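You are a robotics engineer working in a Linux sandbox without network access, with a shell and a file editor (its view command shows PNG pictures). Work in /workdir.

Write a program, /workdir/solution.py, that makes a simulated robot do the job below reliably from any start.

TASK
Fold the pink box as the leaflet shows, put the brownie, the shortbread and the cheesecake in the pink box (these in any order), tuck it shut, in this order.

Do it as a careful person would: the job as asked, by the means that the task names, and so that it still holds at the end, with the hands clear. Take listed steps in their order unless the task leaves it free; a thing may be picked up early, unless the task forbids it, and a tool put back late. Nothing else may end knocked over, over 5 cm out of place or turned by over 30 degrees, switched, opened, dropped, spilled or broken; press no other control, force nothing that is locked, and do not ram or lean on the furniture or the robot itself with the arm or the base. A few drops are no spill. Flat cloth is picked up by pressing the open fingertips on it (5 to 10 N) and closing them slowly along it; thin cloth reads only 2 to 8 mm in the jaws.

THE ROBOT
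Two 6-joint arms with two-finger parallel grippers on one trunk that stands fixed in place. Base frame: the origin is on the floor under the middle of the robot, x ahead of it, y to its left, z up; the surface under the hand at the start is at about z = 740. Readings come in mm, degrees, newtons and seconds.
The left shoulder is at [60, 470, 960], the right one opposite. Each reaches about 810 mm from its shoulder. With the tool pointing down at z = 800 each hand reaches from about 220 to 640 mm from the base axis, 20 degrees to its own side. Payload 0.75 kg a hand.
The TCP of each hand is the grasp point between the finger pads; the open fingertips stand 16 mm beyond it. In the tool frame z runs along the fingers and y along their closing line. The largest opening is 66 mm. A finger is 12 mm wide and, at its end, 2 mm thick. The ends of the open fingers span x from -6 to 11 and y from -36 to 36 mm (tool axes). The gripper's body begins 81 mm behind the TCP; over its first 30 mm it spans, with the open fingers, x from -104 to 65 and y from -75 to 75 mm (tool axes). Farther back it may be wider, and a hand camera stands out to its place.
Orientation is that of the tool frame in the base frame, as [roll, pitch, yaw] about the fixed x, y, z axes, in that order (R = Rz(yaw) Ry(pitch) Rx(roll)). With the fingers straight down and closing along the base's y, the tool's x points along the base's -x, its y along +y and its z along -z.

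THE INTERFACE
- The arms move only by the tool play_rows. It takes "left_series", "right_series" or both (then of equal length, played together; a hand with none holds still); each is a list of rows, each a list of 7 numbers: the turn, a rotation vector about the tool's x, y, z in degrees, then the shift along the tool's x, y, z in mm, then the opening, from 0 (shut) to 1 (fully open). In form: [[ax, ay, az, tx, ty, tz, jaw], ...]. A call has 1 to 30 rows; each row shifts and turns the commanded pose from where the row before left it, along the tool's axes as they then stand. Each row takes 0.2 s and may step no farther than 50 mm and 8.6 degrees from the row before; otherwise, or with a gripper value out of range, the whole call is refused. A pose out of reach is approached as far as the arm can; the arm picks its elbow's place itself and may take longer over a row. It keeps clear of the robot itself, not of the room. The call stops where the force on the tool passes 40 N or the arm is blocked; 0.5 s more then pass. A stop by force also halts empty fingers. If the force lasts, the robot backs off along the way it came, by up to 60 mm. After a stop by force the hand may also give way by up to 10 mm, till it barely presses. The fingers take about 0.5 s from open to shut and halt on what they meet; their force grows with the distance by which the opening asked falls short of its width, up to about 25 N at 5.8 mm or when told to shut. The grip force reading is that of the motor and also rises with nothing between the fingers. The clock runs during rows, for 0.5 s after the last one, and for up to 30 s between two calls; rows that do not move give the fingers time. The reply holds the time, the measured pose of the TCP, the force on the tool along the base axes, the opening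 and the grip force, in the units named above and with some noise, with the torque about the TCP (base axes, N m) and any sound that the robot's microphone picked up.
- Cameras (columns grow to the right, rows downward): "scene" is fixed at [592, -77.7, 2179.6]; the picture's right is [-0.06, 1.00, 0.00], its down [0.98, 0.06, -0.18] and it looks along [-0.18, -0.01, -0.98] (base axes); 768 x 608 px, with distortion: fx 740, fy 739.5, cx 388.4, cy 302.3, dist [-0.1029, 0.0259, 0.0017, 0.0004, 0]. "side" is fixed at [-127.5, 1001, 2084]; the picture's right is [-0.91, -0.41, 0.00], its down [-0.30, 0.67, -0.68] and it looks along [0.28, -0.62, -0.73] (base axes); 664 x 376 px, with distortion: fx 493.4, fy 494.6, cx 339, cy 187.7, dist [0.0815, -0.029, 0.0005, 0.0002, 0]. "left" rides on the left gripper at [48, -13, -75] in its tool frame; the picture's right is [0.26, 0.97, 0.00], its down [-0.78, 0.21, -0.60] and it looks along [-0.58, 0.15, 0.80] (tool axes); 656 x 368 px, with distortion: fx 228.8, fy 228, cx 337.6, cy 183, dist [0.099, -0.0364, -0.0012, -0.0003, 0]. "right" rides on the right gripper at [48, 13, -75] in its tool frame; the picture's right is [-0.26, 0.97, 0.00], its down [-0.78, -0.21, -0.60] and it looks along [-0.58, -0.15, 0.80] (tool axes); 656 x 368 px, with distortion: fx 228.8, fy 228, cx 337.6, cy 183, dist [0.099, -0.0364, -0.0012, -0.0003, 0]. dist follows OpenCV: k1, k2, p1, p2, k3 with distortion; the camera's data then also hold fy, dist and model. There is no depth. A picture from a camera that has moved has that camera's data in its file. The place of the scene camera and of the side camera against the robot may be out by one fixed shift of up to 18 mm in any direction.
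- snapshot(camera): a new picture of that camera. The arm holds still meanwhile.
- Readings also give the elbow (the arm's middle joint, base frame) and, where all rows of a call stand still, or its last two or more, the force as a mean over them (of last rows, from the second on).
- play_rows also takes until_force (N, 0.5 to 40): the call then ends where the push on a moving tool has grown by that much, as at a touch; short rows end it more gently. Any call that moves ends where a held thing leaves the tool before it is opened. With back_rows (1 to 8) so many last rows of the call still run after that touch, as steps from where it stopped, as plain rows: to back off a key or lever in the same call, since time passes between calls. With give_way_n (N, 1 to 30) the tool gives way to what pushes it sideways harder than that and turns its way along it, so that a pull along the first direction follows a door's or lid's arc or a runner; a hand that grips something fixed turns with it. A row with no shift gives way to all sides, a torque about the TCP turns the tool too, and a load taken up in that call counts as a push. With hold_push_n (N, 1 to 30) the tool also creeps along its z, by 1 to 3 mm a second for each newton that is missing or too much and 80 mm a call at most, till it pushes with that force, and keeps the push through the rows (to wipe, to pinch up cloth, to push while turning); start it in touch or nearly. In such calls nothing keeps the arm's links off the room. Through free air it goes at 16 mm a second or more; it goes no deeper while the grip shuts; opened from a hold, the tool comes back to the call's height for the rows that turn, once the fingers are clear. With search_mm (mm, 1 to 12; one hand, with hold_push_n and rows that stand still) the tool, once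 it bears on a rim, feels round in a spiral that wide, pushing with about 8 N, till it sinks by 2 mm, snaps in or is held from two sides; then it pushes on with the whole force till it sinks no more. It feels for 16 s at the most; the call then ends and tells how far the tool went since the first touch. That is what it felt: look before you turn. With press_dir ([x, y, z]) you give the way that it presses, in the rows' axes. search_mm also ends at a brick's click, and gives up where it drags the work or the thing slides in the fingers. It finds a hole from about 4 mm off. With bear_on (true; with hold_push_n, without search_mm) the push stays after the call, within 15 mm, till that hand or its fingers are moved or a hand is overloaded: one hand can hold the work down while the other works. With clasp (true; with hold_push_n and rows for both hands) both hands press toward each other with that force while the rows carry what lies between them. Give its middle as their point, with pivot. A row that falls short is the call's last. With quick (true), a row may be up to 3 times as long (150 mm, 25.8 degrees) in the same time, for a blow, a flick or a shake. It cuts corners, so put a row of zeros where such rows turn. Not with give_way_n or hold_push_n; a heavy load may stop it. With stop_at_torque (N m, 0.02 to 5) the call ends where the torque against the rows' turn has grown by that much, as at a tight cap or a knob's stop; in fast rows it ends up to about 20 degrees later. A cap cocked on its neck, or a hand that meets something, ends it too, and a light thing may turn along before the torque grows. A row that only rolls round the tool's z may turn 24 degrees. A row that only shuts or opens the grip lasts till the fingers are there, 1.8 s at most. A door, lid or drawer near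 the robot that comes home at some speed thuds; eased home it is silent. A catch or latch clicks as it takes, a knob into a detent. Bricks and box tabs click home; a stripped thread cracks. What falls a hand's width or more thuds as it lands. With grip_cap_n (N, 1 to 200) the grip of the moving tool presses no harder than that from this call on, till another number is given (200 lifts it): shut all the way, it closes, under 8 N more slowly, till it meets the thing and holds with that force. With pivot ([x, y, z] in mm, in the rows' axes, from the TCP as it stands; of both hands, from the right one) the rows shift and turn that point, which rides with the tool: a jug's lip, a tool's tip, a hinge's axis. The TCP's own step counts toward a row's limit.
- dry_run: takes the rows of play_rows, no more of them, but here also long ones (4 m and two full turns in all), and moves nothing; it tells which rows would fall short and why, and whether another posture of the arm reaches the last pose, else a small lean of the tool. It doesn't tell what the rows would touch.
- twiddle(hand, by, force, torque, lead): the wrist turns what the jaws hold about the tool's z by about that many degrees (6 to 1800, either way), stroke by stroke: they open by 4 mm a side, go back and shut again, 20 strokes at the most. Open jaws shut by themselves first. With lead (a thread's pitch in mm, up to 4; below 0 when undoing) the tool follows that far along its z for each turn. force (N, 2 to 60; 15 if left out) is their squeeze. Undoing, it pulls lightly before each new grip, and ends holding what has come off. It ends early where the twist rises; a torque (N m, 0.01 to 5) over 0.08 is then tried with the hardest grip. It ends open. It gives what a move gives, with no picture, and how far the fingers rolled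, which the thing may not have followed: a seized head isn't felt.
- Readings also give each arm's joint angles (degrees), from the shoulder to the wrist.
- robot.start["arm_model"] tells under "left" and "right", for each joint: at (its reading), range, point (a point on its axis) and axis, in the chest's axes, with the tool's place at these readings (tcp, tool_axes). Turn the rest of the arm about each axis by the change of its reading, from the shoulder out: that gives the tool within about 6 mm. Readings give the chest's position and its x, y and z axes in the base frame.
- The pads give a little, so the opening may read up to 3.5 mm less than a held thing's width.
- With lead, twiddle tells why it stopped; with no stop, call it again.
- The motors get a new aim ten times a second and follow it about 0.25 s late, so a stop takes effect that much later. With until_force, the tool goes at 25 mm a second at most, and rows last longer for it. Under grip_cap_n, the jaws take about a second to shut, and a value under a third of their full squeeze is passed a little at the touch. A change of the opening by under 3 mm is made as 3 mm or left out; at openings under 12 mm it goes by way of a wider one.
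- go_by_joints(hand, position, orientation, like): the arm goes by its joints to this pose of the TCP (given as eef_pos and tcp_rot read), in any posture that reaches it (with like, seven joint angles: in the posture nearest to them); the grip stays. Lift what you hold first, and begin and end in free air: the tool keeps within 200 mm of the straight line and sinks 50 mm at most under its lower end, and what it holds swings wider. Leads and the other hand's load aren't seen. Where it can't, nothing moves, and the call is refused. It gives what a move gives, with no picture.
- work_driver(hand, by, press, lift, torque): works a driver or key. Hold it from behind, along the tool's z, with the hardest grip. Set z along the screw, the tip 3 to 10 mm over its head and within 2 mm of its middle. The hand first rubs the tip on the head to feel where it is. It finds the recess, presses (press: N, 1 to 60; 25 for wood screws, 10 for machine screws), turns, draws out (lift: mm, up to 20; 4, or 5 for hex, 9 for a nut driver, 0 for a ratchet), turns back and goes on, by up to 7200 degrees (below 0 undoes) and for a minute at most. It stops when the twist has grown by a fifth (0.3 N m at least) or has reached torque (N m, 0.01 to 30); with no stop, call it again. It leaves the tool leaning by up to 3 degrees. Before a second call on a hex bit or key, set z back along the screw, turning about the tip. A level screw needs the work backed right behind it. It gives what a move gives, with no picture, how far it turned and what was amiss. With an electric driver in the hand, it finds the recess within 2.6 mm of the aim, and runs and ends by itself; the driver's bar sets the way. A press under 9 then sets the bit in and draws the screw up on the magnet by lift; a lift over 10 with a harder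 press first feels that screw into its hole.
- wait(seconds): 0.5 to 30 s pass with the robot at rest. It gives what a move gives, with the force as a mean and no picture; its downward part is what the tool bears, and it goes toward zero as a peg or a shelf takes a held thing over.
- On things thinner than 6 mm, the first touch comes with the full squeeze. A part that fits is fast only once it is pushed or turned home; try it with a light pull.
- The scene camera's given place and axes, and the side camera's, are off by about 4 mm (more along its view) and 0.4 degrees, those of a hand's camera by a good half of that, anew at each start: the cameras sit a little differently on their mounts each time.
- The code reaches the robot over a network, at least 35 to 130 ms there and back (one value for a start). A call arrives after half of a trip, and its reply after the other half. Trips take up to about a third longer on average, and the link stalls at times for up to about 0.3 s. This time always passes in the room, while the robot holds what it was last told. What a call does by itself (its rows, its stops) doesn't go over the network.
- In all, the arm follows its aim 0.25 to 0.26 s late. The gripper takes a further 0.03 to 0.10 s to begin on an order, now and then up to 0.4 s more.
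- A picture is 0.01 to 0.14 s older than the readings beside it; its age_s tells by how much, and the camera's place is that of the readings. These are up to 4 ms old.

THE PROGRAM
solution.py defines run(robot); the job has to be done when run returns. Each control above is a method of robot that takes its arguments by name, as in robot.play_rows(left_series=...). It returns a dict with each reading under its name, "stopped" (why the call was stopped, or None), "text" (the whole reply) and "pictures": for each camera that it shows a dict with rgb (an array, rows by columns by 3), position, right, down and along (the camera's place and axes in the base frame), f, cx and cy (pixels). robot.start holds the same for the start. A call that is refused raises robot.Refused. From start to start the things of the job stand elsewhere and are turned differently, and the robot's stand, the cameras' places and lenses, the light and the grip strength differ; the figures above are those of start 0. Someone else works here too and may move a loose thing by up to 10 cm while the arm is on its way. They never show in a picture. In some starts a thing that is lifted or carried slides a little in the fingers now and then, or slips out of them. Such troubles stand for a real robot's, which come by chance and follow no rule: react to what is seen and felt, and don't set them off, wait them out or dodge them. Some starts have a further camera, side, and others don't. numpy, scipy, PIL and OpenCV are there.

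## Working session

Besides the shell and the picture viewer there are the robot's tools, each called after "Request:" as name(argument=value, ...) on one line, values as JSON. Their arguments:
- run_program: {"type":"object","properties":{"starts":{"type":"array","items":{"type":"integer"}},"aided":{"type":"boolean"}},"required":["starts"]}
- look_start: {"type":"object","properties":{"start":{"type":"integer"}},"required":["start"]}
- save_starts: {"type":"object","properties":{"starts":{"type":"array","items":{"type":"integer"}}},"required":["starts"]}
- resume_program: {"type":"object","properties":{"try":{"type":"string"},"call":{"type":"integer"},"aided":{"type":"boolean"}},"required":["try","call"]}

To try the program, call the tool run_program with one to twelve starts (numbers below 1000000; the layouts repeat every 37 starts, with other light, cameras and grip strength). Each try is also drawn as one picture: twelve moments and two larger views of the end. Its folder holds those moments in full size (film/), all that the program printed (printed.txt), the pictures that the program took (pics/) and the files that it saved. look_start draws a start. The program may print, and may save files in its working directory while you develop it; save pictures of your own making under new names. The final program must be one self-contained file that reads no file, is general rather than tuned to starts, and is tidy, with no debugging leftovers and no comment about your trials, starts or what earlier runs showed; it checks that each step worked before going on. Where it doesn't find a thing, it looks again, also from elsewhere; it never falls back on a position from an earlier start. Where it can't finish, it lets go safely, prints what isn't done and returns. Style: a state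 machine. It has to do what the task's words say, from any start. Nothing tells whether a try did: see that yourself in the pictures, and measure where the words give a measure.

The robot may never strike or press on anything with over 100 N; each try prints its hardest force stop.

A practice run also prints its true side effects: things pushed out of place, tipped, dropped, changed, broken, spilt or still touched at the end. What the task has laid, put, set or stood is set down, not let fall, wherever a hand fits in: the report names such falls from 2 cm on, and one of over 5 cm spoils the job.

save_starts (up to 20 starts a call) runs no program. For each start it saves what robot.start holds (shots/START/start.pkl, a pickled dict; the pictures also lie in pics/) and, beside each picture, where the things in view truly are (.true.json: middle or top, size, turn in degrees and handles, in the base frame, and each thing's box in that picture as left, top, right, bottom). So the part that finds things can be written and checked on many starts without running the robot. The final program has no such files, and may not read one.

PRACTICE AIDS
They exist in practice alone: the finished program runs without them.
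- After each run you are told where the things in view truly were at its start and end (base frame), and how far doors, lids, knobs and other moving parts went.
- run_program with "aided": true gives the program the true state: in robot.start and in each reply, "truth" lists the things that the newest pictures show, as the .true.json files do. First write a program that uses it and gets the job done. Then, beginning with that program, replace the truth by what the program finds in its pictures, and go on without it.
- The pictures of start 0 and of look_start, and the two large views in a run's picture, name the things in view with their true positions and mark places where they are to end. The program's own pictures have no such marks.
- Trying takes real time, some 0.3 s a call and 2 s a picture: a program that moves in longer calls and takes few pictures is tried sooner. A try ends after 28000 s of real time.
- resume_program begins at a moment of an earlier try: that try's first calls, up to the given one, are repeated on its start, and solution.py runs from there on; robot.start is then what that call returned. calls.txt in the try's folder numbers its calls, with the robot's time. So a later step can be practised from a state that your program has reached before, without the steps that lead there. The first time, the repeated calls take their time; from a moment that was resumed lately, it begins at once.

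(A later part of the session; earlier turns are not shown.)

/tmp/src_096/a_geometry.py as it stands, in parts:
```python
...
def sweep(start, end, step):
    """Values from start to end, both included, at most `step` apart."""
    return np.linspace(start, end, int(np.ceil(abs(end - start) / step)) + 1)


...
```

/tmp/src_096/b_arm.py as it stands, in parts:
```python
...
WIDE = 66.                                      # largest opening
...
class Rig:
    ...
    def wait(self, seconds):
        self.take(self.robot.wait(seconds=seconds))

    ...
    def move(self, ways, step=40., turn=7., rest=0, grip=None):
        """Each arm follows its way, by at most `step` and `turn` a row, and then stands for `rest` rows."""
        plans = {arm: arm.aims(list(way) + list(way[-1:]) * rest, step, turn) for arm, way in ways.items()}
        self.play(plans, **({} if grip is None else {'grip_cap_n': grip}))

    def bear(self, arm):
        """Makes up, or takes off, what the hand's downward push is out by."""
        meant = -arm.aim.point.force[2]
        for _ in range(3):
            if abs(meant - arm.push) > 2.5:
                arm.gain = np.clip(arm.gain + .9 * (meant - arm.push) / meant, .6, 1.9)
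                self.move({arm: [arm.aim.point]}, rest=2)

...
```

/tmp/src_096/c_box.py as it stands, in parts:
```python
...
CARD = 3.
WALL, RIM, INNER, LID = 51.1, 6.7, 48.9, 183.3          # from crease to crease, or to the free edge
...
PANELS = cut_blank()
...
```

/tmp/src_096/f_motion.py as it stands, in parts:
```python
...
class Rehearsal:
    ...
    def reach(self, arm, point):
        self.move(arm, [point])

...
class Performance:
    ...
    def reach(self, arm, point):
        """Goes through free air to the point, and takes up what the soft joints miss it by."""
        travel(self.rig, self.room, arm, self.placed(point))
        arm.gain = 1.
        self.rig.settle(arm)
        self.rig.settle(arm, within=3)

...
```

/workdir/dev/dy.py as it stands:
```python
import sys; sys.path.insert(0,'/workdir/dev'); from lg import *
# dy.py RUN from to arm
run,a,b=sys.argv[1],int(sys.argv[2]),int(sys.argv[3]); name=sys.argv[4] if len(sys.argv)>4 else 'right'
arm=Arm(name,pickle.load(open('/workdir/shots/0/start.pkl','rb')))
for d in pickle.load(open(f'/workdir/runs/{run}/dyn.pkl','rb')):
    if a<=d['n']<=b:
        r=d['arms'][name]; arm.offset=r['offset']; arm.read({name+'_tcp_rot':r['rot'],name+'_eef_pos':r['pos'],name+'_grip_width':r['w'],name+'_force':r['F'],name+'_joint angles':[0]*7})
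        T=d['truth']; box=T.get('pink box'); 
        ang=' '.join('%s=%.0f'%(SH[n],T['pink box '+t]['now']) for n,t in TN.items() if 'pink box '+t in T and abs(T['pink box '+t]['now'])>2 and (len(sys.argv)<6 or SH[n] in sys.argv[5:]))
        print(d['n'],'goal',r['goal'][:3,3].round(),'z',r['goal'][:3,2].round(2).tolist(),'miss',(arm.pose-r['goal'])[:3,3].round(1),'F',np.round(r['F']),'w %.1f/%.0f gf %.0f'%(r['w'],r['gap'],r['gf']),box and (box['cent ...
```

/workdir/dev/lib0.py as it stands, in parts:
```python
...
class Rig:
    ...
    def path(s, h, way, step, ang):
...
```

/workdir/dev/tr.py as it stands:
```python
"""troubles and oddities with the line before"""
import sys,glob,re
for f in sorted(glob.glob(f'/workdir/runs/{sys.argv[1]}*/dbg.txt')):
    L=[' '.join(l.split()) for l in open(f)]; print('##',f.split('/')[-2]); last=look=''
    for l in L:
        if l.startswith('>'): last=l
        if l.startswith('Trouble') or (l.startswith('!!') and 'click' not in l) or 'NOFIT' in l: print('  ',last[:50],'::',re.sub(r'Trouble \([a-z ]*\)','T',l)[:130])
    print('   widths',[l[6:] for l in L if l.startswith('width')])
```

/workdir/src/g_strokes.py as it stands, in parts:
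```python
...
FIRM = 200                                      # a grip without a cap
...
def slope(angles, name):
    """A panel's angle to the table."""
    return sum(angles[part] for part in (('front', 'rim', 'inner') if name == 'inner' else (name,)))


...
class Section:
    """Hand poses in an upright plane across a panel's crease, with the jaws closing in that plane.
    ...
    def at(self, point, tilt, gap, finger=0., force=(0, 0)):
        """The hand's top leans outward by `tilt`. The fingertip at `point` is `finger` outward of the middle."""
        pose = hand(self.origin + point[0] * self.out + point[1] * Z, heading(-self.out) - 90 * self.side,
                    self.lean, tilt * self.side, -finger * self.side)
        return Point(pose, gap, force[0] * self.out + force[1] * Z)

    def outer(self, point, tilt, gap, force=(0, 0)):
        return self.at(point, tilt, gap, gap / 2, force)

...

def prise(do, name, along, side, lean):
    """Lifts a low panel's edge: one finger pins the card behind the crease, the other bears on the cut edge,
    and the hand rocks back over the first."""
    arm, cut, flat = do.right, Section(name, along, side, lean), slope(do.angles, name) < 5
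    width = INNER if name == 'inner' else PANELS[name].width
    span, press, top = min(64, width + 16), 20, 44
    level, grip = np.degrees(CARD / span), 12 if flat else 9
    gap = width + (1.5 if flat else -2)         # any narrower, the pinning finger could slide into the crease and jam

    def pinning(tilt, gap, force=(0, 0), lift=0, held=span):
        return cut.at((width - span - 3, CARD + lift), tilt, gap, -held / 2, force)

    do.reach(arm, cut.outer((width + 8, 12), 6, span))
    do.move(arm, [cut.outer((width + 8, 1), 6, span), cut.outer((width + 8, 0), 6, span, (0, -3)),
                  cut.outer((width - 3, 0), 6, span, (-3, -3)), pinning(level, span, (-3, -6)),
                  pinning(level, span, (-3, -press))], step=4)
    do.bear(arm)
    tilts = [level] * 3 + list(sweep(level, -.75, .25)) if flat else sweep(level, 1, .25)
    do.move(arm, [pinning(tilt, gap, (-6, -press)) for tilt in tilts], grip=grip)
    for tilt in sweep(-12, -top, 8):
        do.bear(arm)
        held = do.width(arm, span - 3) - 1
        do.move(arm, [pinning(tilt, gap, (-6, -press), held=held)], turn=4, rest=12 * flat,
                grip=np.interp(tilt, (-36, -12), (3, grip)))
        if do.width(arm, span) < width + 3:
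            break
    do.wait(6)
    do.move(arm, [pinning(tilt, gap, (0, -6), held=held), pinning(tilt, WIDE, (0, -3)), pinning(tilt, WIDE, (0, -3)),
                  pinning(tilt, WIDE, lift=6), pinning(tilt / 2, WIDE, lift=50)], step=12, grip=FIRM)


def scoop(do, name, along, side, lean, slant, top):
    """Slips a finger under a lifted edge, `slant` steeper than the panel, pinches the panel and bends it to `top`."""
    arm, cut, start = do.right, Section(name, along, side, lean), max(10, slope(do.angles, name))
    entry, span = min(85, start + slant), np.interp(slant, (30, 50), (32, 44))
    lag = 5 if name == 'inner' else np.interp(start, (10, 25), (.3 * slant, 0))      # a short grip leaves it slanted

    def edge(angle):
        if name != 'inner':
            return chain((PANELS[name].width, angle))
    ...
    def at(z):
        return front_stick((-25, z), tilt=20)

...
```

```bash
cd /workdir && python3 dev/dy.py 097_start99 276 292 right NS | cut -c1-170; cat runs/097_start99/dbg.txt; python3 dev/dy.py 098_start97 157 166 right NS | cut -c1-170;  python3 dev/dy.py 099_start99 199 210 right FS | cut -c1-170; python3 dev/dy.py 100_start99 218 228 right FS | cut -c1-170
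```

```text
276 goal [ 291. -251.  755.] z [0.1, 0.0, -0.99] miss [-0.1 -2.1 -0.6] F [2. 1. 1.] w 65.8/64 gf 0 ([413.0, -204.0, 741.0], -180.0, 0) 
277 goal [ 303. -251.  742.] z [0.05, 0.0, -1.0] miss [-1.3  0.4  0.6] F [-8. -4. 15.] w 65.0/64 gf 0 ([421.0, -204.0, 741.0], 180.0, 0) 
278 goal [ 303. -251.  742.] z [0.05, 0.0, -1.0] miss [-1.   0.4  0.5] F [-8. -4. 21.] w 65.0/64 gf 0 ([421.0, -204.0, 741.0], 180.0, 0) 
279 goal [ 303. -251.  743.] z [-0.01, -0.0, -1.0] miss [3.3 1.  0.3] F [-8. -3. 20.] w 57.4/53 gf 9 ([422.0, -204.0, 741.0], 180.0, 0) NS=4
280 goal [ 307. -251.  749.] z [-0.21, -0.0, -0.98] miss [0.6 1.5 0.6] F [-10.  -3.  22.] w 56.4/53 gf 13 ([423.0, -204.0, 741.0], 180.0, 0) NS=17
281 goal [ 309. -251.  752.] z [-0.34, -0.0, -0.94] miss [1.  2.  0.7] F [-9. -2. 20.] w 55.9/53 gf 8 ([424.0, -204.0, 741.0], 180.0, 0) NS=26
282 goal [ 310. -251.  756.] z [-0.47, -0.0, -0.88] miss [1.7 2.2 1.2] F [-10.  -2.  21.] w 55.2/53 gf 6 ([424.0, -204.0, 741.0], 180.0, 0) NS=35
283 goal [ 313. -251.  759.] z [-0.59, -0.0, -0.81] miss [1.7 2.5 1.4] F [-9. -1. 23.] w 54.5/53 gf 3 ([424.0, -204.0, 741.0], 180.0, 0) NS=44
284 goal [ 313. -251.  759.] z [-0.59, -0.0, -0.81] miss [1.8 2.5 1.5] F [-8. -1. 21.] w 54.5/53 gf 3 ([424.0, -204.0, 741.0], 180.0, 0) NS=44
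285 goal [ 315. -251.  762.] z [-0.69, -0.0, -0.72] miss [1.4 2.5 1. ] F [-8. -2. 20.] w 51.1/53 gf 6 ([426.0, -204.0, 741.0], 180.0, 0) NS=51
286 goal [ 315. -251.  762.] z [-0.69, -0.0, -0.72] miss [2.1 2.4 1.1] F [-7. -0. 18.] w 51.1/53 gf 5 ([426.0, -204.0, 741.0], 180.0, 0) NS=51
287 goal [ 305. -251.  805.] z [-0.37, -0.0, -0.93] miss [ 0.2 -0.7 -2.4] F [ 4.  3. -3.] w 66.0/66 gf 0 ([426.0, -204.0, 741.0], -180.0, 0) NS=26
288 goal [ 377. -267.  898.] z [-0.61, -0.0, -0.79] miss [ 0.1 -0.4 -2.2] F [-6. -3.  0.] w 66.0/66 gf 0 ([426.0, -204.0, 741.0], -180.0, 0) NS=26
290 goal [ 258. -267.  912.] z [0.07, 0.0, -1.0] miss [ 1.6 -2.7 -0.5] F [4. 3. 0.] w 66.0/66 gf 0 ([426.0, -204.0, 741.0], -180.0, 0) NS=26
    look 271 near side [ 409. -200.   90.] FS=81 NS=1 
  > 271 575s prise near side -55 -1 0 margin 22
    look 292 near side [ 422. -200.   90.] NS=26 
157 goal [ 349. -250.  743.] z [-0.01, 0.0, -1.0] miss [2.1 2.3 0.3] F [-8. -2. 17.] w 59.2/53 gf 12 ([462.0, -200.0, 741.0], 180.0, 0) NS=4
158 goal [ 349. -250.  743.] z [-0.01, 0.0, -1.0] miss [2.3 2.2 0.3] F [-6.  1. 19.] w 59.2/53 gf 12 ([462.0, -200.0, 741.0], 180.0, 0) NS=4
159 goal [ 353. -250.  749.] z [-0.21, 0.0, -0.98] miss [0.5 2.2 0.6] F [-11.  -1.  21.] w 58.2/53 gf 12 ([462.0, -200.0, 741.0], 180.0, 0) NS=18
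160 goal [ 354. -250.  753.] z [-0.34, 0.0, -0.94] miss [0.8 2.4 0.7] F [-11.  -2.  22.] w 57.9/53 gf 8 ([463.0, -200.0, 741.0], 180.0, 0) NS=27
161 goal [ 356. -250.  756.] z [-0.47, 0.0, -0.88] miss [1.3 2.6 1.1] F [-10.  -1.  22.] w 57.0/53 gf 5 ([463.0, -200.0, 741.0], -180.0, 0) NS=36
162 goal [ 358. -250.  759.] z [-0.59, 0.0, -0.81] miss [1.7 2.6 1.3] F [-8.  0. 21.] w 55.7/53 gf 3 ([463.0, -200.0, 741.0], -180.0, 0) NS=45
163 goal [ 361. -250.  762.] z [-0.69, 0.0, -0.72] miss [2.1 2.7 1.4] F [-10.   0.  24.] w 54.4/53 gf 1 ([463.0, -200.0, 741.0], -180.0, 0) NS=54
164 goal [ 361. -250.  762.] z [-0.69, 0.0, -0.72] miss [2.5 2.7 1.4] F [-9.  0. 24.] w 54.4/53 gf 1 ([464.0, -200.0, 741.0], -180.0, 0) NS=54
165 goal [ 351. -250.  805.] z [-0.37, 0.0, -0.93] miss [-0.1 -0.  -0.7] F [ 6.  3. -2.] w 65.9/66 gf 0 ([463.0, -200.0, 741.0], -180.0, 0) NS=29
166 goal [ 422. -267.  898.] z [-0.61, 0.0, -0.79] miss [-0.6 -1.2 -0.5] F [-9. -3. -0.] w 65.9/66 gf 0 ([463.0, -200.0, 741.0], -180.0, 0) NS=29
199 goal [ 445. -248.  755.] z [-0.1, 0.01, -0.99] miss [0.7 0.9 0.5] F [ 4.  2. -2.] w 66.0/64 gf 0 ([336.0, -189.0, 741.0], 173.0, 0) 
200 goal [ 433. -246.  742.] z [-0.05, 0.01, -1.0] miss [ 2.1 -1.8  1. ] F [ 8.  1. 18.] w 65.5/64 gf 0 ([334.0, -189.0, 741.0], 173.0, 0) 
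201 goal [ 434. -246.  743.] z [0.01, -0.0, -1.0] miss [ 0.5 -1.8  0.7] F [11.  2. 20.] w 63.4/53 gf 10 ([334.0, -189.0, 741.0], 173.0, 0) FS=4
202 goal [ 432. -246.  749.] z [0.21, -0.03, -0.98] miss [-0.4 -2.5  0.8] F [ 7. -0. 21.] w 62.4/53 gf 10 ([333.0, -189.0, 741.0], 173.0, 0) FS=18
203 goal [ 430. -246.  754.] z [0.34, -0.04, -0.94] miss [-0.6 -2.7  0.7] F [ 8.  0. 21.] w 61.4/53 gf 7 ([333.0, -189.0, 741.0], 173.0, 0) FS=28
204 goal [ 428. -246.  757.] z [0.47, -0.06, -0.88] miss [-0.1 -3.4  0.7] F [ 7.  0. 20.] w 58.8/53 gf 8 ([332.0, -189.0, 741.0], 173.0, 0) FS=36
205 goal [ 425. -245.  760.] z [0.58, -0.08, -0.81] miss [-0.6 -2.6 -0.8] F [ 3. -2. 15.] w 50.6/53 gf 0 ([332.0, -189.0, 741.0], 172.0, 0) FS=16
206 goal [ 425. -245.  760.] z [0.58, -0.08, -0.81] miss [-0.8 -2.3 -0.8] F [ 2. -3. 15.] w 50.4/53 gf 0 ([332.0, -188.0, 741.0], 172.0, 0) FS=16
207 goal [ 432. -246.  803.] z [0.31, -0.04, -0.95] miss [ 1.2 -0.6 -1. ] F [-0.  1. -3.] w 66.0/66 gf 0 ([332.0, -186.0, 741.0], 173.0, 0) FS=16
208 goal [ 393. -258.  912.] z [0.07, -0.01, -1.0] miss [ 0.5 -0.9 -1.2] F [ 1.  1. -3.] w 66.0/66 gf 0 ([332.0, -186.0, 741.0], 173.0, 0) FS=16
210 goal [ 474. -244.  912.] z [-0.06, 0.01, -1.0] miss [ 1.3 -1.5 -2.5] F [-6. -3. -1.] w 66.0/66 gf 0 ([332.0, -186.0, 741.0], 173.0, 0) FS=16
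218 goal [ 425. -244.  742.] z [-0.05, 0.01, -1.0] miss [ 3.2 -2.   1. ] F [10.  2. 21.] w 65.5/64 gf 0 ([327.0, -187.0, 741.0], 173.0, 0) FS=16
219 goal [ 425. -244.  742.] z [-0.02, 0.0, -1.0] miss [ 0.8 -2.   0.4] F [11.  1. 23.] w 60.2/49 gf 8 ([327.0, -187.0, 741.0], 172.0, 0) FS=17
220 goal [ 425. -244.  742.] z [-0.02, 0.0, -1.0] miss [ 0.5 -2.   0.5] F [10.  1. 21.] w 60.2/49 gf 8 ([327.0, -187.0, 741.0], 172.0, 0) FS=17
221 goal [ 422. -244.  749.] z [0.21, -0.03, -0.98] miss [ 1.  -2.6  0.8] F [12.  2. 21.] w 58.3/49 gf 7 ([327.0, -187.0, 741.0], 172.0, 0) FS=34
222 goal [ 420. -244.  753.] z [0.34, -0.05, -0.94] miss [ 0.9 -3.3  0.8] F [10.  1. 20.] w 56.9/49 gf 8 ([326.0, -186.0, 741.0], 172.0, 0) FS=44
223 goal [ 417. -243.  756.] z [0.47, -0.06, -0.88] miss [ 1.  -3.9 -0.1] F [11.  1. 18.] w 51.1/49 gf 6 ([322.0, -186.0, 741.0], 172.0, 0) FS=51
224 goal [ 417. -243.  756.] z [0.47, -0.06, -0.88] miss [-1.1 -3.6  0.1] F [ 7. -0. 18.] w 50.9/49 gf 6 ([320.0, -186.0, 741.0], 172.0, 0) FS=51
225 goal [ 424. -244.  801.] z [0.24, -0.03, -0.97] miss [ 0.8  0.6 -0.2] F [ 0.  0. -3.] w 66.0/66 gf 0 ([318.0, -185.0, 741.0], 172.0, 0) FS=25
226 goal [ 384. -256.  912.] z [0.07, -0.01, -1.0] miss [ 0.6 -1.  -0.8] F [ 1.  0. -4.] w 66.0/66 gf 0 ([318.0, -185.0, 741.0], 172.0, 0) FS=25
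228 goal [ 465. -242.  912.] z [-0.06, 0.01, -1.0] miss [ 0.2 -1.5 -1.2] F [-6. -3. -1.] w 66.0/66 gf 0 ([318.0, -185.0, 741.0], 172.0, 0) FS=25
```

```bash
cd /workdir && python3 - <<'E'
import sys; sys.path.insert(0,'dev')
from ed import *
cut(G,"def prise(","def scoop(",'''def prise(do, name, along, side, lean):
    """Lifts a low panel's edge: one finger pins the card behind the crease, the other bears on the cut edge,
    and the hand rocks back over the first. It stops before that finger slides into the crease, where it would jam."""
    arm, cut, flat = do.right, Section(name, along, side, lean), slope(do.angles, name) < 5
    width = INNER if name == 'inner' else PANELS[name].width
    span, press, top = min(64, width + 16), 20, 44 if flat else 36 if name == 'inner' else 28
    level, grip, gap = np.degrees(CARD / span), 12 if flat else 9, width + (1.5 if flat else -2)

    def pinning(tilt, gap, force=(0, 0), lift=0, held=span):
        return cut.at((width - span - 3, CARD + lift), tilt, gap, -held / 2, force)

    do.reach(arm, cut.outer((width + 8, 12), 6, span))
    do.move(arm, [cut.outer((width + 8, 1), 6, span), cut.outer((width + 8, 0), 6, span, (0, -3)),
                  cut.outer((width - 3, 0), 6, span, (-3, -3)), pinning(level, span, (-3, -6)),
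                  pinning(level, span, (-3, -press))], step=4)
    do.bear(arm)
    tilts = [level] * 3 + list(sweep(level, -.75, .25)) if flat else sweep(level, 1, .25)
    do.move(arm, [pinning(tilt, gap, (-6, -press)) for tilt in tilts], grip=grip)
    for tilt in sweep(-12, -top, 8):
        do.bear(arm)
        held = do.width(arm, span - 3) - 1
        do.move(arm, [pinning(tilt, gap, (-6, -press), held=held)], turn=4, rest=12 * flat,
                grip=np.interp(tilt, (-36, -12), (3, grip)))
        if do.width(arm, span) < width + (4.5 if tilt < -30 else 2):
            break
    do.wait(8)
    do.move(arm, [pinning(tilt, gap, (0, -6), held=held), pinning(tilt, WIDE, (0, -3)), pinning(tilt, WIDE, (0, -3)),
                  pinning(tilt, WIDE, lift=6), pinning(tilt / 2, WIDE, lift=50)], step=12, grip=FIRM)


''')
E
python3 dev/tr.py 096 091 | cut -c1-220; cat src/d_sight.py src/d_tfit.py
```

```text
## 096_start63
   widths ['36.9 36.9', '33.4 33.4', '44.7 44.5', '36.5 36.5', '32.9 32.9', '43.7 43.6']
## 096_start64
   widths ['44.5 44.3', '35.5 35.3', '35.8 35.6', '35.5 35.5', '44.3 45.9']
## 096_start67
   widths ['35.5 35.5', '35.8 35.5', '34.6 34.6', '43.0 43.0']
## 096_start68
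   > 702 1680s flatten near wing -240 -1 0 margin 47 :: !! 713 ['stopped in row 3 (right hand): the force on the tool passed its limit at 40 N (the readings are from after the stop); the
   > 702 1680s flatten near wing -240 -1 0 margin 47 :: T: stopped in row 3 (right hand): the force on the tool passed its limit at 40 N (the readings are from after the stop)
   widths ['44.3 44.3', '35.4 35.9', '34.8 34.8', '44.8 44.8']
## 096_start92
   widths ['36.5 36.5', '35.2 35.2', '42.9 42.9']
## 096_start93
   widths ['42.6 42.6', '37.4 37.3', '33.4 33.4', '43.8 43.8']
## 096_start94
   widths ['34.8 34.8', '43.7 43.7', '38.2 38.2', '36.5 36.5', '34.6 34.3', '43.7 43.7']
## 096_start95
   > 887 2265s move_cake left cheesecake 58.0 [413. 5 :: T: the cheesecake is no longer there
   widths ['35.3 35.3', '33.8 33.8', '44.5 44.5', '36.5 36.5', '34.6 34.6', '44.8 44.8']
## 096_start96
   > 563 1327s scoop 32 138 far wing -245 1 0 margin  :: T: the far wing slipped out of the pinch
   widths ['34.6 34.5', '42.1 42.1', '37.2 37.2', '38.4 38.4', '33.8 33.6', '44.2 44.2']
## 096_start97
   widths ['37.8 37.8', '34.2 34.2', '43.2 42.9']
## 096_start98
   > 674 1647s scoop 32 138 far wing -245 1 0 margin  :: T: the far wing slipped out of the pinch
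   > 692 1684s scoop 32 138 far wing -245 1 0 margin  :: T: the far wing slipped out of the pinch
   widths ['35.4 35.4', '44.3 44.3', '35.1 35.1', '35.9 35.9', '32.7 32.7', '41.6 41.6']
## 096_start99
   > 215 455s prise far side -55 1 0 margin 49 :: !! 228 ['stopped in row 2 (right hand): the force on the tool passed its limit at 40 N (the readings are from after the stop); the
   > 215 455s prise far side -55 1 0 margin 49 :: T: stopped in row 2 (right hand): the force on the tool passed its limit at 40 N (the readings are from after the stop)
   > 271 575s prise near side -55 -1 0 margin 22 :: !! 288 ['the right upper arm leant on something, up to 16 N']
   > 271 575s prise near side -55 -1 0 margin 22 :: !! 290 ['the right upper arm leant on something, up to 17 N']
   > 271 575s prise near side -55 -1 0 margin 22 :: look 292 near side [ 332. -325. 12.] LID=-11 NS=22 ERR [102.7 107.1 78.4] LID=11 NS=-22 q0.10/366 NOFIT
   > 271 575s prise near side -55 -1 0 margin 22 :: !! 293 ['the right forearm leant on something, up to 8 N']
   > 271 575s prise near side -55 -1 0 margin 22 :: T: the box is not in sight
   > 271 575s prise near side -55 -1 0 margin 22 :: !! 295 ['the right forearm leant on something, up to 7 N']
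   > 271 575s prise near side -55 -1 0 margin 22 :: !! 297 ['the right forearm leant on something, up to 18 N']
   > 271 575s prise near side -55 -1 0 margin 22 :: look 299 near side [ 442. -344. -2.] BW=-10 LID=67 NS=22 ERR [-35.6 143.8 91.7] BW=10 LID=-67 NS=-22 q0.00/499 NOFIT
   > 271 575s prise near side -55 -1 0 margin 22 :: !! 300 ['the right forearm leant on something, up to 13 N']
   > 271 575s prise near side -55 -1 0 margin 22 :: T: the box is not in sight
   > 271 575s prise near side -55 -1 0 margin 22 :: !! 304 ['the right forearm leant on something, up to 9 N']
   > 271 575s prise near side -55 -1 0 margin 22 :: look 306 near side [ 443. -339. -8.] BW=-2 LID=32 FS=84 NS=22 ERR [-51.2 133.7 98. ] LID=-32 NS=-22 q0.05/398 NOFIT
   > 271 575s prise near side -55 -1 0 margin 22 :: !! 307 ['the right forearm leant on something, up to 8 N']
   > 271 575s prise near side -55 -1 0 margin 22 :: T: the box is not in sight
   > 271 575s prise near side -55 -1 0 margin 22 :: !! 311 ['the right forearm leant on something, up to 11 N']
   > 271 575s prise near side -55 -1 0 margin 22 :: look 313 near side [ 444. -340. -8.] NS=22 ERR [-53.2 134.4 98.3] LID=-32 NS=-22 q0.02/471 NOFIT
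   > 271 575s prise near side -55 -1 0 margin 22 :: !! 314 ['the right forearm leant on something, up to 10 N']
   > 271 575s prise near side -55 -1 0 margin 22 :: T: the box is not in sight
   > 271 575s prise near side -55 -1 0 margin 22 :: !! 318 ['the right forearm leant on something, up to 8 N']
   > 271 575s prise near side -55 -1 0 margin 22 :: look 320 near side [ 442. -340. -8.] NS=22 ERR [-52.2 134.5 98.6] LID=-32 NS=-22 q0.00/507 NOFIT
   > 271 575s prise near side -55 -1 0 margin 22 :: !! 321 ['the right forearm leant on something, up to 7 N']
   > 271 575s prise near side -55 -1 0 margin 22 :: T: the box is not in sight
   > 271 575s prise near side -55 -1 0 margin 22 :: !! 325 ['the right forearm leant on something, up to 6 N']
   > 271 575s prise near side -55 -1 0 margin 22 :: look 327 near side [ 441. -341. -9.] NS=22 ERR [-52.1 135.1 98.8] LID=-32 NS=-22 q0.00/519 NOFIT
   > 271 575s prise near side -55 -1 0 margin 22 :: !! 328 ['the right forearm leant on something, up to 6 N']
   > 271 575s prise near side -55 -1 0 margin 22 :: T: the box is not in sight
   > 271 575s prise near side -55 -1 0 margin 22 :: !! 332 ['the right forearm leant on something, up to 7 N']
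   > 271 575s prise near side -55 -1 0 margin 22 :: look 334 near side [ 442. -341. -9.] NS=22 ERR [-53.4 135.2 99.1] LID=-32 NS=-22 q0.00/506 NOFIT
   > 271 575s prise near side -55 -1 0 margin 22 :: !! 335 ['the right forearm leant on something, up to 8 N']
   > 271 575s prise near side -55 -1 0 margin 22 :: T: the box is not in sight
   > 271 575s prise near side -55 -1 0 margin 22 :: !! 339 ['the right forearm leant on something, up to 5 N']
   > 271 575s prise near side -55 -1 0 margin 22 :: look 341 near side [ 441. -342. -9.] NS=22 ERR [-52.6 136.4 99.1] LID=-32 NS=-22 q0.00/511 NOFIT
   > 271 575s prise near side -55 -1 0 margin 22 :: !! 342 ['the right forearm leant on something, up to 5 N']
   > 271 575s prise near side -55 -1 0 margin 22 :: T: the box is not in sight
   > 271 575s prise near side -55 -1 0 margin 22 :: !! 346 ['the right forearm leant on something, up to 7 N']
   > 271 575s prise near side -55 -1 0 margin 22 :: look 348 near side [ 441. -341. -9.] NS=22 ERR [-52.1 135.6 99. ] LID=-32 NS=-22 q0.00/514 NOFIT
   > 271 575s prise near side -55 -1 0 margin 22 :: !! 349 ['the right forearm leant on something, up to 7 N']
   > 271 575s prise near side -55 -1 0 margin 22 :: T: the box is not in sight
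   > 271 575s prise near side -55 -1 0 margin 22 :: !! 353 ['the right forearm leant on something, up to 5 N']
   > 271 575s prise near side -55 -1 0 margin 22 :: look 355 near side [ 440. -342. -9.] NS=22 ERR [-52. 136.7 99.2] LID=-32 NS=-22 q0.00/512 NOFIT
   > 271 575s prise near side -55 -1 0 margin 22 :: !! 356 ['the right forearm leant on something, up to 5 N']
   > 271 575s prise near side -55 -1 0 margin 22 :: T: the box is not in sight
   > 271 575s prise near side -55 -1 0 margin 22 :: !! 360 ['the right forearm leant on something, up to 7 N']
   > 271 575s prise near side -55 -1 0 margin 22 :: look 362 near side [ 441. -343. -9.] NS=22 ERR [-52.9 137.2 99.1] LID=-32 NS=-22 q0.00/501 NOFIT
   > 271 575s prise near side -55 -1 0 margin 22 :: !! 363 ['the right forearm leant on something, up to 7 N']
   > 271 575s prise near side -55 -1 0 margin 22 :: T: the box is not in sight
   > 271 575s prise near side -55 -1 0 margin 22 :: !! 367 ['the right forearm leant on something, up to 5 N']
   > 271 575s prise near side -55 -1 0 margin 22 :: look 369 near side [ 441. -342. -9.] NS=22 ERR [-52.6 135.7 99.3] LID=-32 FS=-4 NS=-22 q0.00/510 NOFIT
   > 271 575s prise near side -55 -1 0 margin 22 :: !! 370 ['the right forearm leant on something, up to 5 N']
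   > 271 575s prise near side -55 -1 0 margin 22 :: T: the box is not in sight
   > 271 575s prise near side -55 -1 0 margin 22 :: !! 374 ['the right forearm leant on something, up to 6 N']
   > 271 575s prise near side -55 -1 0 margin 22 :: look 376 near side [ 440. -343. -9.] NS=22 ERR [-52.5 136.7 99.3] LID=-32 FS=-4 NS=-22 q0.00/505 NOFIT
   > 271 575s prise near side -55 -1 0 margin 22 :: !! 377 ['the right forearm leant on something, up to 5 N']
   > 271 575s prise near side -55 -1 0 margin 22 :: T: the box is not in sight
   > 271 575s prise near side -55 -1 0 margin 22 :: !! 381 ['the right forearm leant on something, up to 5 N']
   > 271 575s prise near side -55 -1 0 margin 22 :: look 383 near side [ 440. -344. -9.] NS=22 ERR [-52.5 137.8 99.3] LID=-32 NS=-22 q0.00/494 NOFIT
   > 271 575s prise near side -55 -1 0 margin 22 :: !! 384 ['the right forearm leant on something, up to 5 N']
   > 271 575s prise near side -55 -1 0 margin 22 :: T: the box is not in sight
   > 271 575s prise near side -55 -1 0 margin 22 :: !! 388 ['the right forearm leant on something, up to 5 N']
   > 271 575s prise near side -55 -1 0 margin 22 :: look 390 near side [ 440. -344. -9.] NS=22 ERR [-52.4 137.8 99.4] LID=-32 FS=-5 NS=-22 q0.00/503 NOFIT
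   > 271 575s prise near side -55 -1 0 margin 22 :: !! 391 ['the right forearm leant on something, up to 5 N']
   > 271 575s prise near side -55 -1 0 margin 22 :: T: the box is not in sight
   > 271 575s prise near side -55 -1 0 margin 22 :: !! 395 ['the right forearm leant on something, up to 4 N']
   > 271 575s prise near side -55 -1 0 margin 22 :: look 397 near side [ 439. -343. -9.] NS=22 ERR [-52.3 137.2 99.5] LID=-32 FS=-5 NS=-22 q0.00/453 NOFIT
   > 271 575s prise near side -55 -1 0 margin 22 :: !! 398 ['the right forearm leant on something, up to 4 N']
   > 271 575s prise near side -55 -1 0 margin 22 :: T: the box is not in sight
   > 271 575s prise near side -55 -1 0 margin 22 :: !! 402 ['the right forearm leant on something, up to 6 N']
   > 271 575s prise near side -55 -1 0 margin 22 :: look 404 near side [ 441. -345. -10.] NS=22 ERR [-54.7 138.6 99.9] LID=-32 FS=-5 NS=-22 q0.01/509 NOFIT
   > 271 575s prise near side -55 -1 0 margin 22 :: !! 405 ['the right forearm leant on something, up to 6 N']
   > 271 575s prise near side -55 -1 0 margin 22 :: T: the box is not in sight
   > 271 575s prise near side -55 -1 0 margin 22 :: look 411 near side [ 439. -345. -10.] NS=22 ERR [-53.2 138.4 99.9] LID=-32 FS=-5 NS=-22 q0.00/506 NOFIT
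   > 271 575s prise near side -55 -1 0 margin 22 :: T: the box is not in sight
   > 271 575s prise near side -55 -1 0 margin 22 :: look 418 near side [ 439. -345. -10.] NS=22 ERR [-52.5 138.8 99.8] LID=-32 FS=-5 NS=-22 q0.00/506 NOFIT
   > 271 575s prise near side -55 -1 0 margin 22 :: T: the box is not in sight
   > 271 575s prise near side -55 -1 0 margin 22 :: !! 423 ['the right forearm leant on something, up to 5 N']
   > 271 575s prise near side -55 -1 0 margin 22 :: look 425 near side [ 439. -346. -10.] NS=22 ERR [-53.2 139.3 100. ] LID=-32 FS=-5 NS=-22 q0.00/309 NOFIT
   > 271 575s prise near side -55 -1 0 margin 22 :: !! 426 ['the right forearm leant on something, up to 5 N']
   > 271 575s prise near side -55 -1 0 margin 22 :: T: the box is not in sight
   > 271 575s prise near side -55 -1 0 margin 22 :: !! 430 ['the right forearm leant on something, up to 5 N']
   > 271 575s prise near side -55 -1 0 margin 22 :: look 432 near side [ 440. -346. -10.] NS=22 ERR [-54.3 139.3 100. ] LID=-32 FS=-5 NS=-22 q0.01/497 NOFIT
   > 271 575s prise near side -55 -1 0 margin 22 :: !! 433 ['the right forearm leant on something, up to 5 N']
   > 271 575s prise near side -55 -1 0 margin 22 :: T: the box is not in sight
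   > 271 575s prise near side -55 -1 0 margin 22 :: !! 437 ['the right forearm leant on something, up to 4 N']
   > 271 575s prise near side -55 -1 0 margin 22 :: look 439 near side [ 439. -347. -10.] NS=22 ERR [-53.7 140.5 100.1] LID=-32 FS=-5 NS=-22 q0.00/439 NOFIT
   > 271 575s prise near side -55 -1 0 margin 22 :: !! 440 ['the right forearm leant on something, up to 4 N']
   > 271 575s prise near side -55 -1 0 margin 22 :: T: the box is not in sight
   widths ['36.5 36.5', '35.5 35.5', '40.8 40.8']


# ------------------------------------------------------------------------------------------------ sight
# Colour of each cake's top against the table's: log of red, then of green and blue over red.
CAKE_TINTS = {'cheesecake': (0, -.8, .18), 'shortbread': (.34, .24, .39), 'brownie': (-.43, .025, .46)}
TINT_SPREAD = np.array([.3, .09, .22])
SIGHT = np.array([-sin(17), 0, cos(17)])        # the middle of what the open fingers leave free, in tool axes


def camera_pose(picture):
    axes = np.stack([picture['right'], picture['down'], picture['along']], 1)
    return frame(picture['position'], Rotation.from_matrix(axes).as_matrix())


def viewing(arm, eye, target, looks):
    """Hand pose that has the camera at `eye` and the target in its free field."""
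    R = hand((0, 0, 0), looks)[:3, :3]
    axis = np.cross(R @ SIGHT, unit(target - eye))
    R = rotm(unit(axis) * np.degrees(np.arcsin(min(1, norm(axis))))) @ R
    return frame(eye - R @ arm.mount[:3, 3], R)


class View:
    """One picture with the pose of its camera. Its colours are split into shares of pink card, wood and grey."""

    def __init__(self, picture, arm=None):
        self.arm, self.q = arm, arm and arm.q
        self.pose = arm.pose @ arm.mount if arm else camera_pose(picture)
        self.focal = np.array([picture['f'], picture.get('fy', picture['f'])])
        self.centre = np.array([picture['cx'], picture['cy']])
        self.distortion = picture.get('dist', np.zeros(5))
        self.rgb = cv2.GaussianBlur(picture['rgb'].astype(np.float32), (0, 0), .7)
        r, g, b = np.moveaxis(self.rgb + 2, -1, 0)
        self.table_colour = self.typical((b < .66 * g) & (r > 1.3 * g) & (r > 45), (130, 80, 32))
        pink = self.typical((b > .85 * g) & (r > 1.2 * g) & (r > 90), (190, 130, 135))
        self.shares = self.rgb @ inv(np.array([pink, self.table_colour, (128, 128, 128)])).astype(np.float32)
        self.pink, self.wood, self.grey = np.moveaxis(self.shares, -1, 0).copy()
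        self.free = np.ones_like(self.pink)                  # 0 where the fingers hide the room

    def typical(self, mask, usual):
        return np.median(self.rgb[mask][::3], 0) if mask.sum() > 1500 else np.array(usual, np.float32)

    def pixels(self, points, pose=None):
        p = apply(inv(self.pose if pose is None else pose), points)
        x, y = np.moveaxis(np.clip(p[..., :2] / np.maximum(p[..., 2:], 1e-3), -1.9, 1.9), -1, 0)
        k1, k2, p1, p2, k3 = self.distortion
        r2 = np.minimum(x * x + y * y, 3.2)
        gain = 1 + r2 * (k1 + r2 * (k2 + r2 * k3))
        return self.centre + self.focal * np.stack([x * gain + 2 * p1 * x * y + p2 * (r2 + 2 * x * x),
                                                    y * gain + 2 * p2 * x * y + p1 * (r2 + 2 * y * y)], -1)

    @staticmethod
    def sample(image, pixels):
        return cv2.remap(image, pixels.astype(np.float32), None, cv2.INTER_LINEAR)

    def plan(self, image, xs, ys, z):
        """The image laid out on a level plane, its rows at xs and its columns at ys."""
        return self.sample(image, self.pixels(np.stack(np.broadcast_arrays(xs[:, None], ys, z), -1)))
< truncated lines 177-246 >
...ight) / TINT_SPREAD, CAKE_TINTS[name] / TINT_SPREAD
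    share = np.clip(tint @ own / (own @ own), 0, 1.3)
    likeness = np.minimum(share, 1) * np.exp(-(norm(tint - share[..., None] * own, axis=-1) / 2) ** 4)
    edges = edge_field(view.plan(np.log(view.rgb + 12), xs, ys, foot + height), .015 * mm)
    grid = mm * np.stack(np.mgrid[-size:size + 1, -size:size + 1], -1)
    for turn in np.arange(0, 90 if length == width else 180, 2. * mm):
        beyond = abs(grid @ Rz(turn)[:2, :2]) - (length / 2, width / 2)
        outside = beyond.max(-1)
        top, ring, rim = outside < -2, abs(outside - 6) < 4, np.exp(-(outside / mm) ** 2)
        across = rim / rim.sum() * np.sign(beyond[..., 0] - beyond[..., 1])
        stencils[turn] = np.float32(np.dstack([top / top.sum() - .25 * ring / ring.sum(),
                                               across * cos(2 * turn), across * sin(2 * turn)]))
    pictured = cv2.erode(view.plan(np.ones_like(view.pink), xs, ys, foot + height), np.ones((7, 7))) > .99
    plan = np.where(pictured[..., None], np.dstack([likeness, edges]), (.5, 0, 0))
    score, x, y, turn = best_match(np.float32(plan), xs, ys, stencils)
    return frame((x, y, foot), Rz(turn)) if score > least else None


def find_leaflet(view, mm=3.):
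    """The foot of the leaflet, which is the near edge of a large white patch: its pose and half its length."""
    xs, ys = np.arange(420, 790, mm), np.arange(-700, 350, mm)
    tint = view.tint()
    white = view.plan(np.float32((tint[..., 0] > -.1) & (tint[..., 1] > .3) & (tint[..., 2] > .95)), xs, ys, TABLE)
    white = cv2.morphologyEx(np.uint8(white > .5), cv2.MORPH_CLOSE, np.ones((5, 5), np.uint8))
    white = cv2.morphologyEx(white, cv2.MORPH_OPEN, np.ones((3, 3), np.uint8))
    patches = [patch for patch in cv2.findContours(white, cv2.RETR_EXTERNAL, cv2.CHAIN_APPROX_NONE)[0]
               if np.ptp(patch[:, 0, 0]) * mm > 150]
    if not patches:
        return None
    hull = cv2.convexHull(min(patches, key=lambda patch: patch[:, 0, 1].min()))
    corners = cv2.approxPolyDP(hull, 2, True)[:, 0, ::-1] * mm + (xs[0], ys[0])
    a, b = max(zip(corners, np.roll(corners, -1, 0)), key=lambda edge: edge[1][1] - edge[0][1])
    pose = on_table(*(a + b) / 2, heading(b - a) - 90)
    return pose, norm(b - a) / 2 + 5


# ------------------------------------------------------------------------------------------------ fitting the box
PINK, WOOD, CUT = range(3)                      # what a ray meets: a face, no card, or a grey cut edge


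def line_of(name):
    """A panel and those that it hangs from."""
    return [name] + line_of(PANELS[name].parent) if name else []


def slabs():
    """Each panel as a convex slab: its bounding planes with their looks, and short pieces of its edges."""
    planes, looks, pieces = np.tile([0., 0, 0, -1], (len(PANELS), 9, 1)), np.full((len(PANELS), 9), PINK), []
    for i, (name, panel) in enumerate(PANELS.items()):
        planes[i, :2] = (0, 0, -1, 0), (0, 0, 1, -CARD)
        creases = [PANELS[other] for other in CREASES if name in (other, PANELS[other].parent)]
        corners = np.insert(panel.outline, 2, 0, 1)
        for j, (a, b) in enumerate(zip(corners, np.roll(corners, -1, 0)), 2):
            along, count = unit(b - a), round(norm(b - a) / 7)
            planes[i, j] = *np.cross(along, Z), -np.cross(along, Z) @ a
            if all(abs(((a + b) / 2 - crease.pivot) @ crease.out) > .1 for crease in creases):
                looks[i, j] = CUT
            pieces += [(i, *a + (b - a) * (k + .5) / count + z * Z, *along) for k in range(count) for z in (0, CARD)]
    pieces = np.array(pieces)
    return planes, looks, pieces[:, 0].astype(int), pieces[:, 1:4], pieces[:, 4:]


PLANES, LOOKS, EDGE_PANEL, EDGE_POINT, EDGE_WAY = slabs()
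MOVES_WITH = np.array([[crease in line_of(name) for crease in CREASES] for name in PANELS])


def trace(poses, eye, rays):
    """What each ray meets first: its look, its panel and its distance."""
    planes = np.float32(PLANES @ inv(frame(-eye) @ poses)).transpose(1, 0, 2)
    slopes = planes[..., :3] @ np.float32(rays.T) + 1e-9
    reach = -planes[..., 3:] / slopes
    entry = np.where(slopes < 0, reach, 0)
    depth = entry.max(0)
    depth[(depth > np.where(slopes > 0, reach, np.inf).min(0)) | (depth == 0)] = np.inf
    panel, ray = depth.argmin(0), np.arange(len(rays))
    depth, missed = depth[panel, ray], np.isinf(depth[panel, ray])
    return np.where(missed, WOOD, LOOKS[panel, entry[:, panel, ray].argmax(0)]), np.where(missed, -1, panel), depth


Edges = namedtuple('Edges', 'panel point gain offset strength weight')


def match_edges(view, camera, poses, radius):
    """Seeks each piece of edge that should show in a picture, up to `radius` pixels to either side of its place."""
    turn, eye = poses[EDGE_PANEL, :3, :3], camera[:3, 3]
    point = np.einsum('nij,nj->ni', turn, EDGE_POINT) + poses[EDGE_PANEL, :3, 3]
    way = np.einsum('nij,nj->ni', turn, EDGE_WAY)
    pixel, ray = norm(point - eye, axis=1) / view.focal[0], unit(point - eye)
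    across = np.cross(way, ray)
    weight, across = np.minimum(1, 1.3 * norm(across, axis=1) / pixel), unit(across) * pixel[:, None]
    (_, brink), _, (_, top) = Room.PLATFORM
    i = np.flatnonzero((ray @ camera[:3, 2] > .5) & (view.sample(view.free, view.pixels(point[None], camera))[0] > .9)
                       & (np.minimum(point[:, 0], view.cast(point, top)[:, 0]) > brink + 10))
    look, panel, depth = (part.reshape(2, -1) for part in trace(
        poses, eye, unit(np.vstack([(point - eye + side * across)[i] for side in (-.7, .7)]))))
    own = panel == EDGE_PANEL[i]
    shows = (look[0] != look[1]) & own.any(0) & (own | (depth > pixel[i] * view.focal[0] - 4)).all(0)
    i, look = i[shows], look[:, shows]
    if not len(i):
        return Edges(i, point[i], point[i], *np.zeros((3, 0)))
    steps = np.arange(-radius - 2, radius + 2.1)
    lines = point[i, None] + steps[:, None] * across[i, None]
    pixels = [view.pixels(lines + along * way[i, None], camera) for along in (-2.4, 0, 2.4)]
    shares = np.mean([view.sample(view.shares, line) for line in pixels], 0)
    gains, losses = (sign * (shares[:, 2:] - shares[:, :-2])[np.arange(len(i)), :, side]
                     for sign, side in zip((1, -1), look[::-1]))
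    light = cv2.blur(abs(shares).sum(-1), (5, 1))[:, 1:-1] + .1
    step = (gains + losses) / light * (view.sample(view.free, pixels[1])[:, 1:-1] > .9)
    best = 1 + (np.minimum(step, .7 + .1 * step) * (1 - .3 * abs(steps[1:-1]) / radius))[:, 1:-1].argmax(1)
    before, peak, after = (step[np.arange(len(i)), best + k] for k in (-1, 0, 1))
    offset = steps[best + 1] + np.clip(.5 * (before - after) / np.minimum(before + after - 2 * peak, -.01), -1, 1)
    strength = np.clip((peak - .15) / .35, 0, 1)
    return Edges(EDGE_PANEL[i], point[i], across[i] / pixel[i, None] ** 2, offset, strength, weight[i])


class Fit:
    """Fits the folded blank to pictures. Its figures are the box's place, the creases' angles and, for each picture,
    a twist that takes the camera to where it truly was. Each has a guess and a spread."""
    ANGLES = slice(3, 3 + len(CREASES))

    def __init__(self, views, box, angles, place_spread, angle_spread, camera_spread):
        self.views = views
        self.x = self.guess = np.r_[place_of(box), [angles[name] for name in CREASES], np.zeros(6 * len(views))]
        self.spread = np.r_[place_spread, angle_spread, np.tile(np.repeat(camera_spread, 3), len(views))]
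        self.information = np.diag(self.spread ** -2.)

    def angles(self, x):
        return dict(zip(CREASES, x[self.ANGLES]))

    def seen_angles(self):
        """The fitted angles. Creases that the pictures tell little about keep their guess; nearly flat is flat."""
        seen = (np.diag(inv(self.information)) < .8) | (self.spread > 10)
        return {name: angle * (abs(angle) > 1.5) for name, angle in self.angles(np.where(seen, self.x, self.guess)).items()}

    def poses(self, x):
        return on_table(*x[:3]) @ np.array(list(unfolded(self.angles(x)).values()))

    def cameras(self, x):
        return [view.pose @ twist(own) for view, own in zip(self.views, x[self.ANGLES.stop:].reshape(-1, 6))]

    def edges(self, x, radius):
        poses = self.poses(x)
        return [match_edges(view, camera, poses, radius) for view, camera in zip(self.views, self.cameras(x))]

    def surprise(self, x):
        return norm((x - self.guess) / self.spread) ** 2

    def support(self, x, within=1.5):
        """For each panel, how much of its edges is found in place, and how much should show."""
        edges = Edges(*map(np.concatenate, zip(*self.edges(x, np.ceil(within)))))
        found = edges.strength / (1 + (edges.offset / within) ** 4)
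        return [np.bincount(edges.panel, edges.weight * share, len(PANELS)) for share in (found, 1)]

    def worth(self, x, within=1.5):
        found, due = self.support(x, within)
        return found.sum() - .3 * due.sum()

    def direction(self, changes):
        step = np.zeros(len(self.x))
        step[self.ANGLES] = [changes.get(name, 0) for name in CREASES]
        return step

    def possible(self, x):
        return x[self.ANGLES].min() > -8 and x[self.ANGLES].max() < 112

    def cover(self, steps, mm=4., size=150):
        """Moves along these steps, coarsely and then finely, till the outline covers most pink and least wood."""
        middle, around = self.x[:2], mm * np.arange(-size, size + 1)
        plans = [view.plan(view.free * np.clip(2 * (view.pink - view.wood), -1, 1) * (view.is_pink() | view.is_wood()),
                           middle[0] + around, middle[1] + around, TABLE) for view in self.views]

        def covered(x):
            faces = [apply(pose, panel.face) for pose, panel in zip(self.poses(x), PANELS.values())]
            return sum(np.vdot(plan, painted([view.cast(face, TABLE) - middle for face in faces], size, mm))
                       for view, plan in zip(self.views, plans)) * mm ** 2 / 150 - self.surprise(x)

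        best = covered(self.x)
        for scale, step in product((16, 16, 8, 8, 4, 4, 2, 2), steps):
            for x in filter(self.possible, [self.x + k * scale * step for k in (-2, -1, 1, 2)]):
                best, self.x = max((best, self.x), (covered(x), x), key=lambda choice: choice[0])

    def scan(self, name):
        """Sets a crease to the angle at which most of the edges are found."""
        now = self.angles(self.x)[name]
        turns = [turn for turn in np.arange(-108, 109, 4) if -3 < now + turn < 104 or not turn]
        self.x = max((self.x + self.direction({name: turn}) for turn in turns),
                     key=lambda x: self.worth(x, 2.5) - self.surprise(x) / 2)

    def refine(self, radii):
        """Gauss-Newton steps on the edges that are found within each of these radii in turn."""
        for radius in radii:
            poses, cameras, rows = self.poses(self.x), self.cameras(self.x), []
            axes = [X, Y, Z] + [pose[:3, :3] @ np.cross(PANELS[name].out, Z) for pose, name in zip(poses[1:], CREASES)]
            pivots = [apply(pose, panel.pivot) for pose, panel in zip(poses, PANELS.values())]
            found = self.edges(self.x, radius)
            for k, (camera, edges) in enumerate(zip(cameras, found)):
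                def turning(pivot):
                    return np.radians(np.cross(edges.point - pivot, edges.gain))

                turns = np.stack([turning(pivot) @ axis for pivot, axis in zip(pivots, axes[2:])], 1)
                own = -np.hstack([edges.gain @ camera[:3, :3], turning(camera[:3, 3]) @ camera[:3, :3]])
                rows.append(np.hstack([edges.gain[:, :2], turns[:, :1], turns[:, 1:] * MOVES_WITH[edges.panel],
                                       np.kron(np.eye(len(cameras))[k], own)]))
            J, edges = np.vstack(rows), Edges(*map(np.concatenate, zip(*found)))
            step, prior = np.zeros(len(self.x)), self.spread ** -2.
            for scale in np.maximum(.8, radius * np.array([.7, .5, .35, .25, .25])):
                weight = edges.weight * edges.strength / (1 + ((edges.offset - J @ step) / scale) ** 2) / scale ** 2
                self.information = J.T * weight @ J + np.diag(prior)
                step = np.linalg.solve(self.information, J.T @ (weight * edges.offset) + prior * (self.guess - self.x))
            self.x = self.x + step


def fit_box(views, box, angles, loose):
    """Fits the box from a guess in which the loose creases may be far out."""
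    spread = [30 if name in loose and name != 'rim' else 3 if angles[name] else .05 for name in CREASES]
    fit = Fit(views, box, angles, (40, 40, 10), spread, (.7, .15))
    loose = [name for name in CREASES if name in loose and name != 'rim']
    fit.cover([*np.eye(3, len(fit.x)) * [[1], [1], [.3]],
               *(fit.direction({name: .3 if name in ('back', 'lid') else 1}) for name in loose)])
    fit.refine((8, 5))
    for name in loose:
        if name not in ('back', 'lid'):
            fit.scan(name)
    fit.refine((5, 3, 2, 2))
    return fit


def best_fit(views, box, shapes, loose):
    return max((fit_box(views, box, angles, loose) for angles in shapes), key=lambda fit: fit.worth(fit.x))


def sight_blank(view, box):
    """The flat blank's pose in the camera's frame with its covariance, or None."""
    fit = Fit([view], box, dict.fromkeys(CREASES, 0), [.001] * 3, [.001] * len(CREASES), (10, 5))
    fit.refine((30, 24, 18, 12, 8, 5, 3, 2, 2))
    found, due = map(sum, fit.support(fit.x))
    if found > max(30, .5 * due):
        return view, inv(fit.cameras(fit.x)[0]) @ box, inv(fit.information)[-6:, -6:]


def calibrate(arms, sightings, box):
    """Sets the arms' joint offsets and camera seats so that their sightings of the blank agree; gives its pose."""
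    spread = np.r_[np.tile([1, .6, .6, 2, 2, 2.5, 2, 2, 2, .3, .3, .3], 2), 30, 30, 1, 5]
    weights = [np.linalg.cholesky(inv(.5 * covariance + np.diag([.4] * 3 + [.08] * 3) ** 2)).T
               for _, _, covariance in sightings]

    def moved(x):
        return frame(box[:3, 3] + x[24:27], Rz(x[27]) @ box[:3, :3])

    def misfit(scaled):
        x, misses = scaled * spread, []
        for (view, seen, _), weight in zip(sightings, weights):
            own = x[12 * arms.index(view.arm):][:12]
            camera = view.arm.fk(view.q + own[:6]) @ view.arm.given_mount @ twist(own[6:])
            misses.append(weight @ untwist(inv(camera) @ moved(x) @ inv(seen)))
        return np.concatenate(misses + [scaled])

    x = least_squares(misfit, np.zeros(28), loss='soft_l1', f_scale=2).x * spread
    for arm, own in zip(arms, x[:24].reshape(2, 12)):
        motors = arm.ik(arm.goal) - arm.offset
        arm.offset, arm.mount = own[:6], arm.given_mount @ twist(own[6:])
        arm.aim = arm.aim._replace(point=arm.aim.point._replace(pose=arm.fk(motors + arm.offset)))
    return on_table(*place_of(moved(x)))
```

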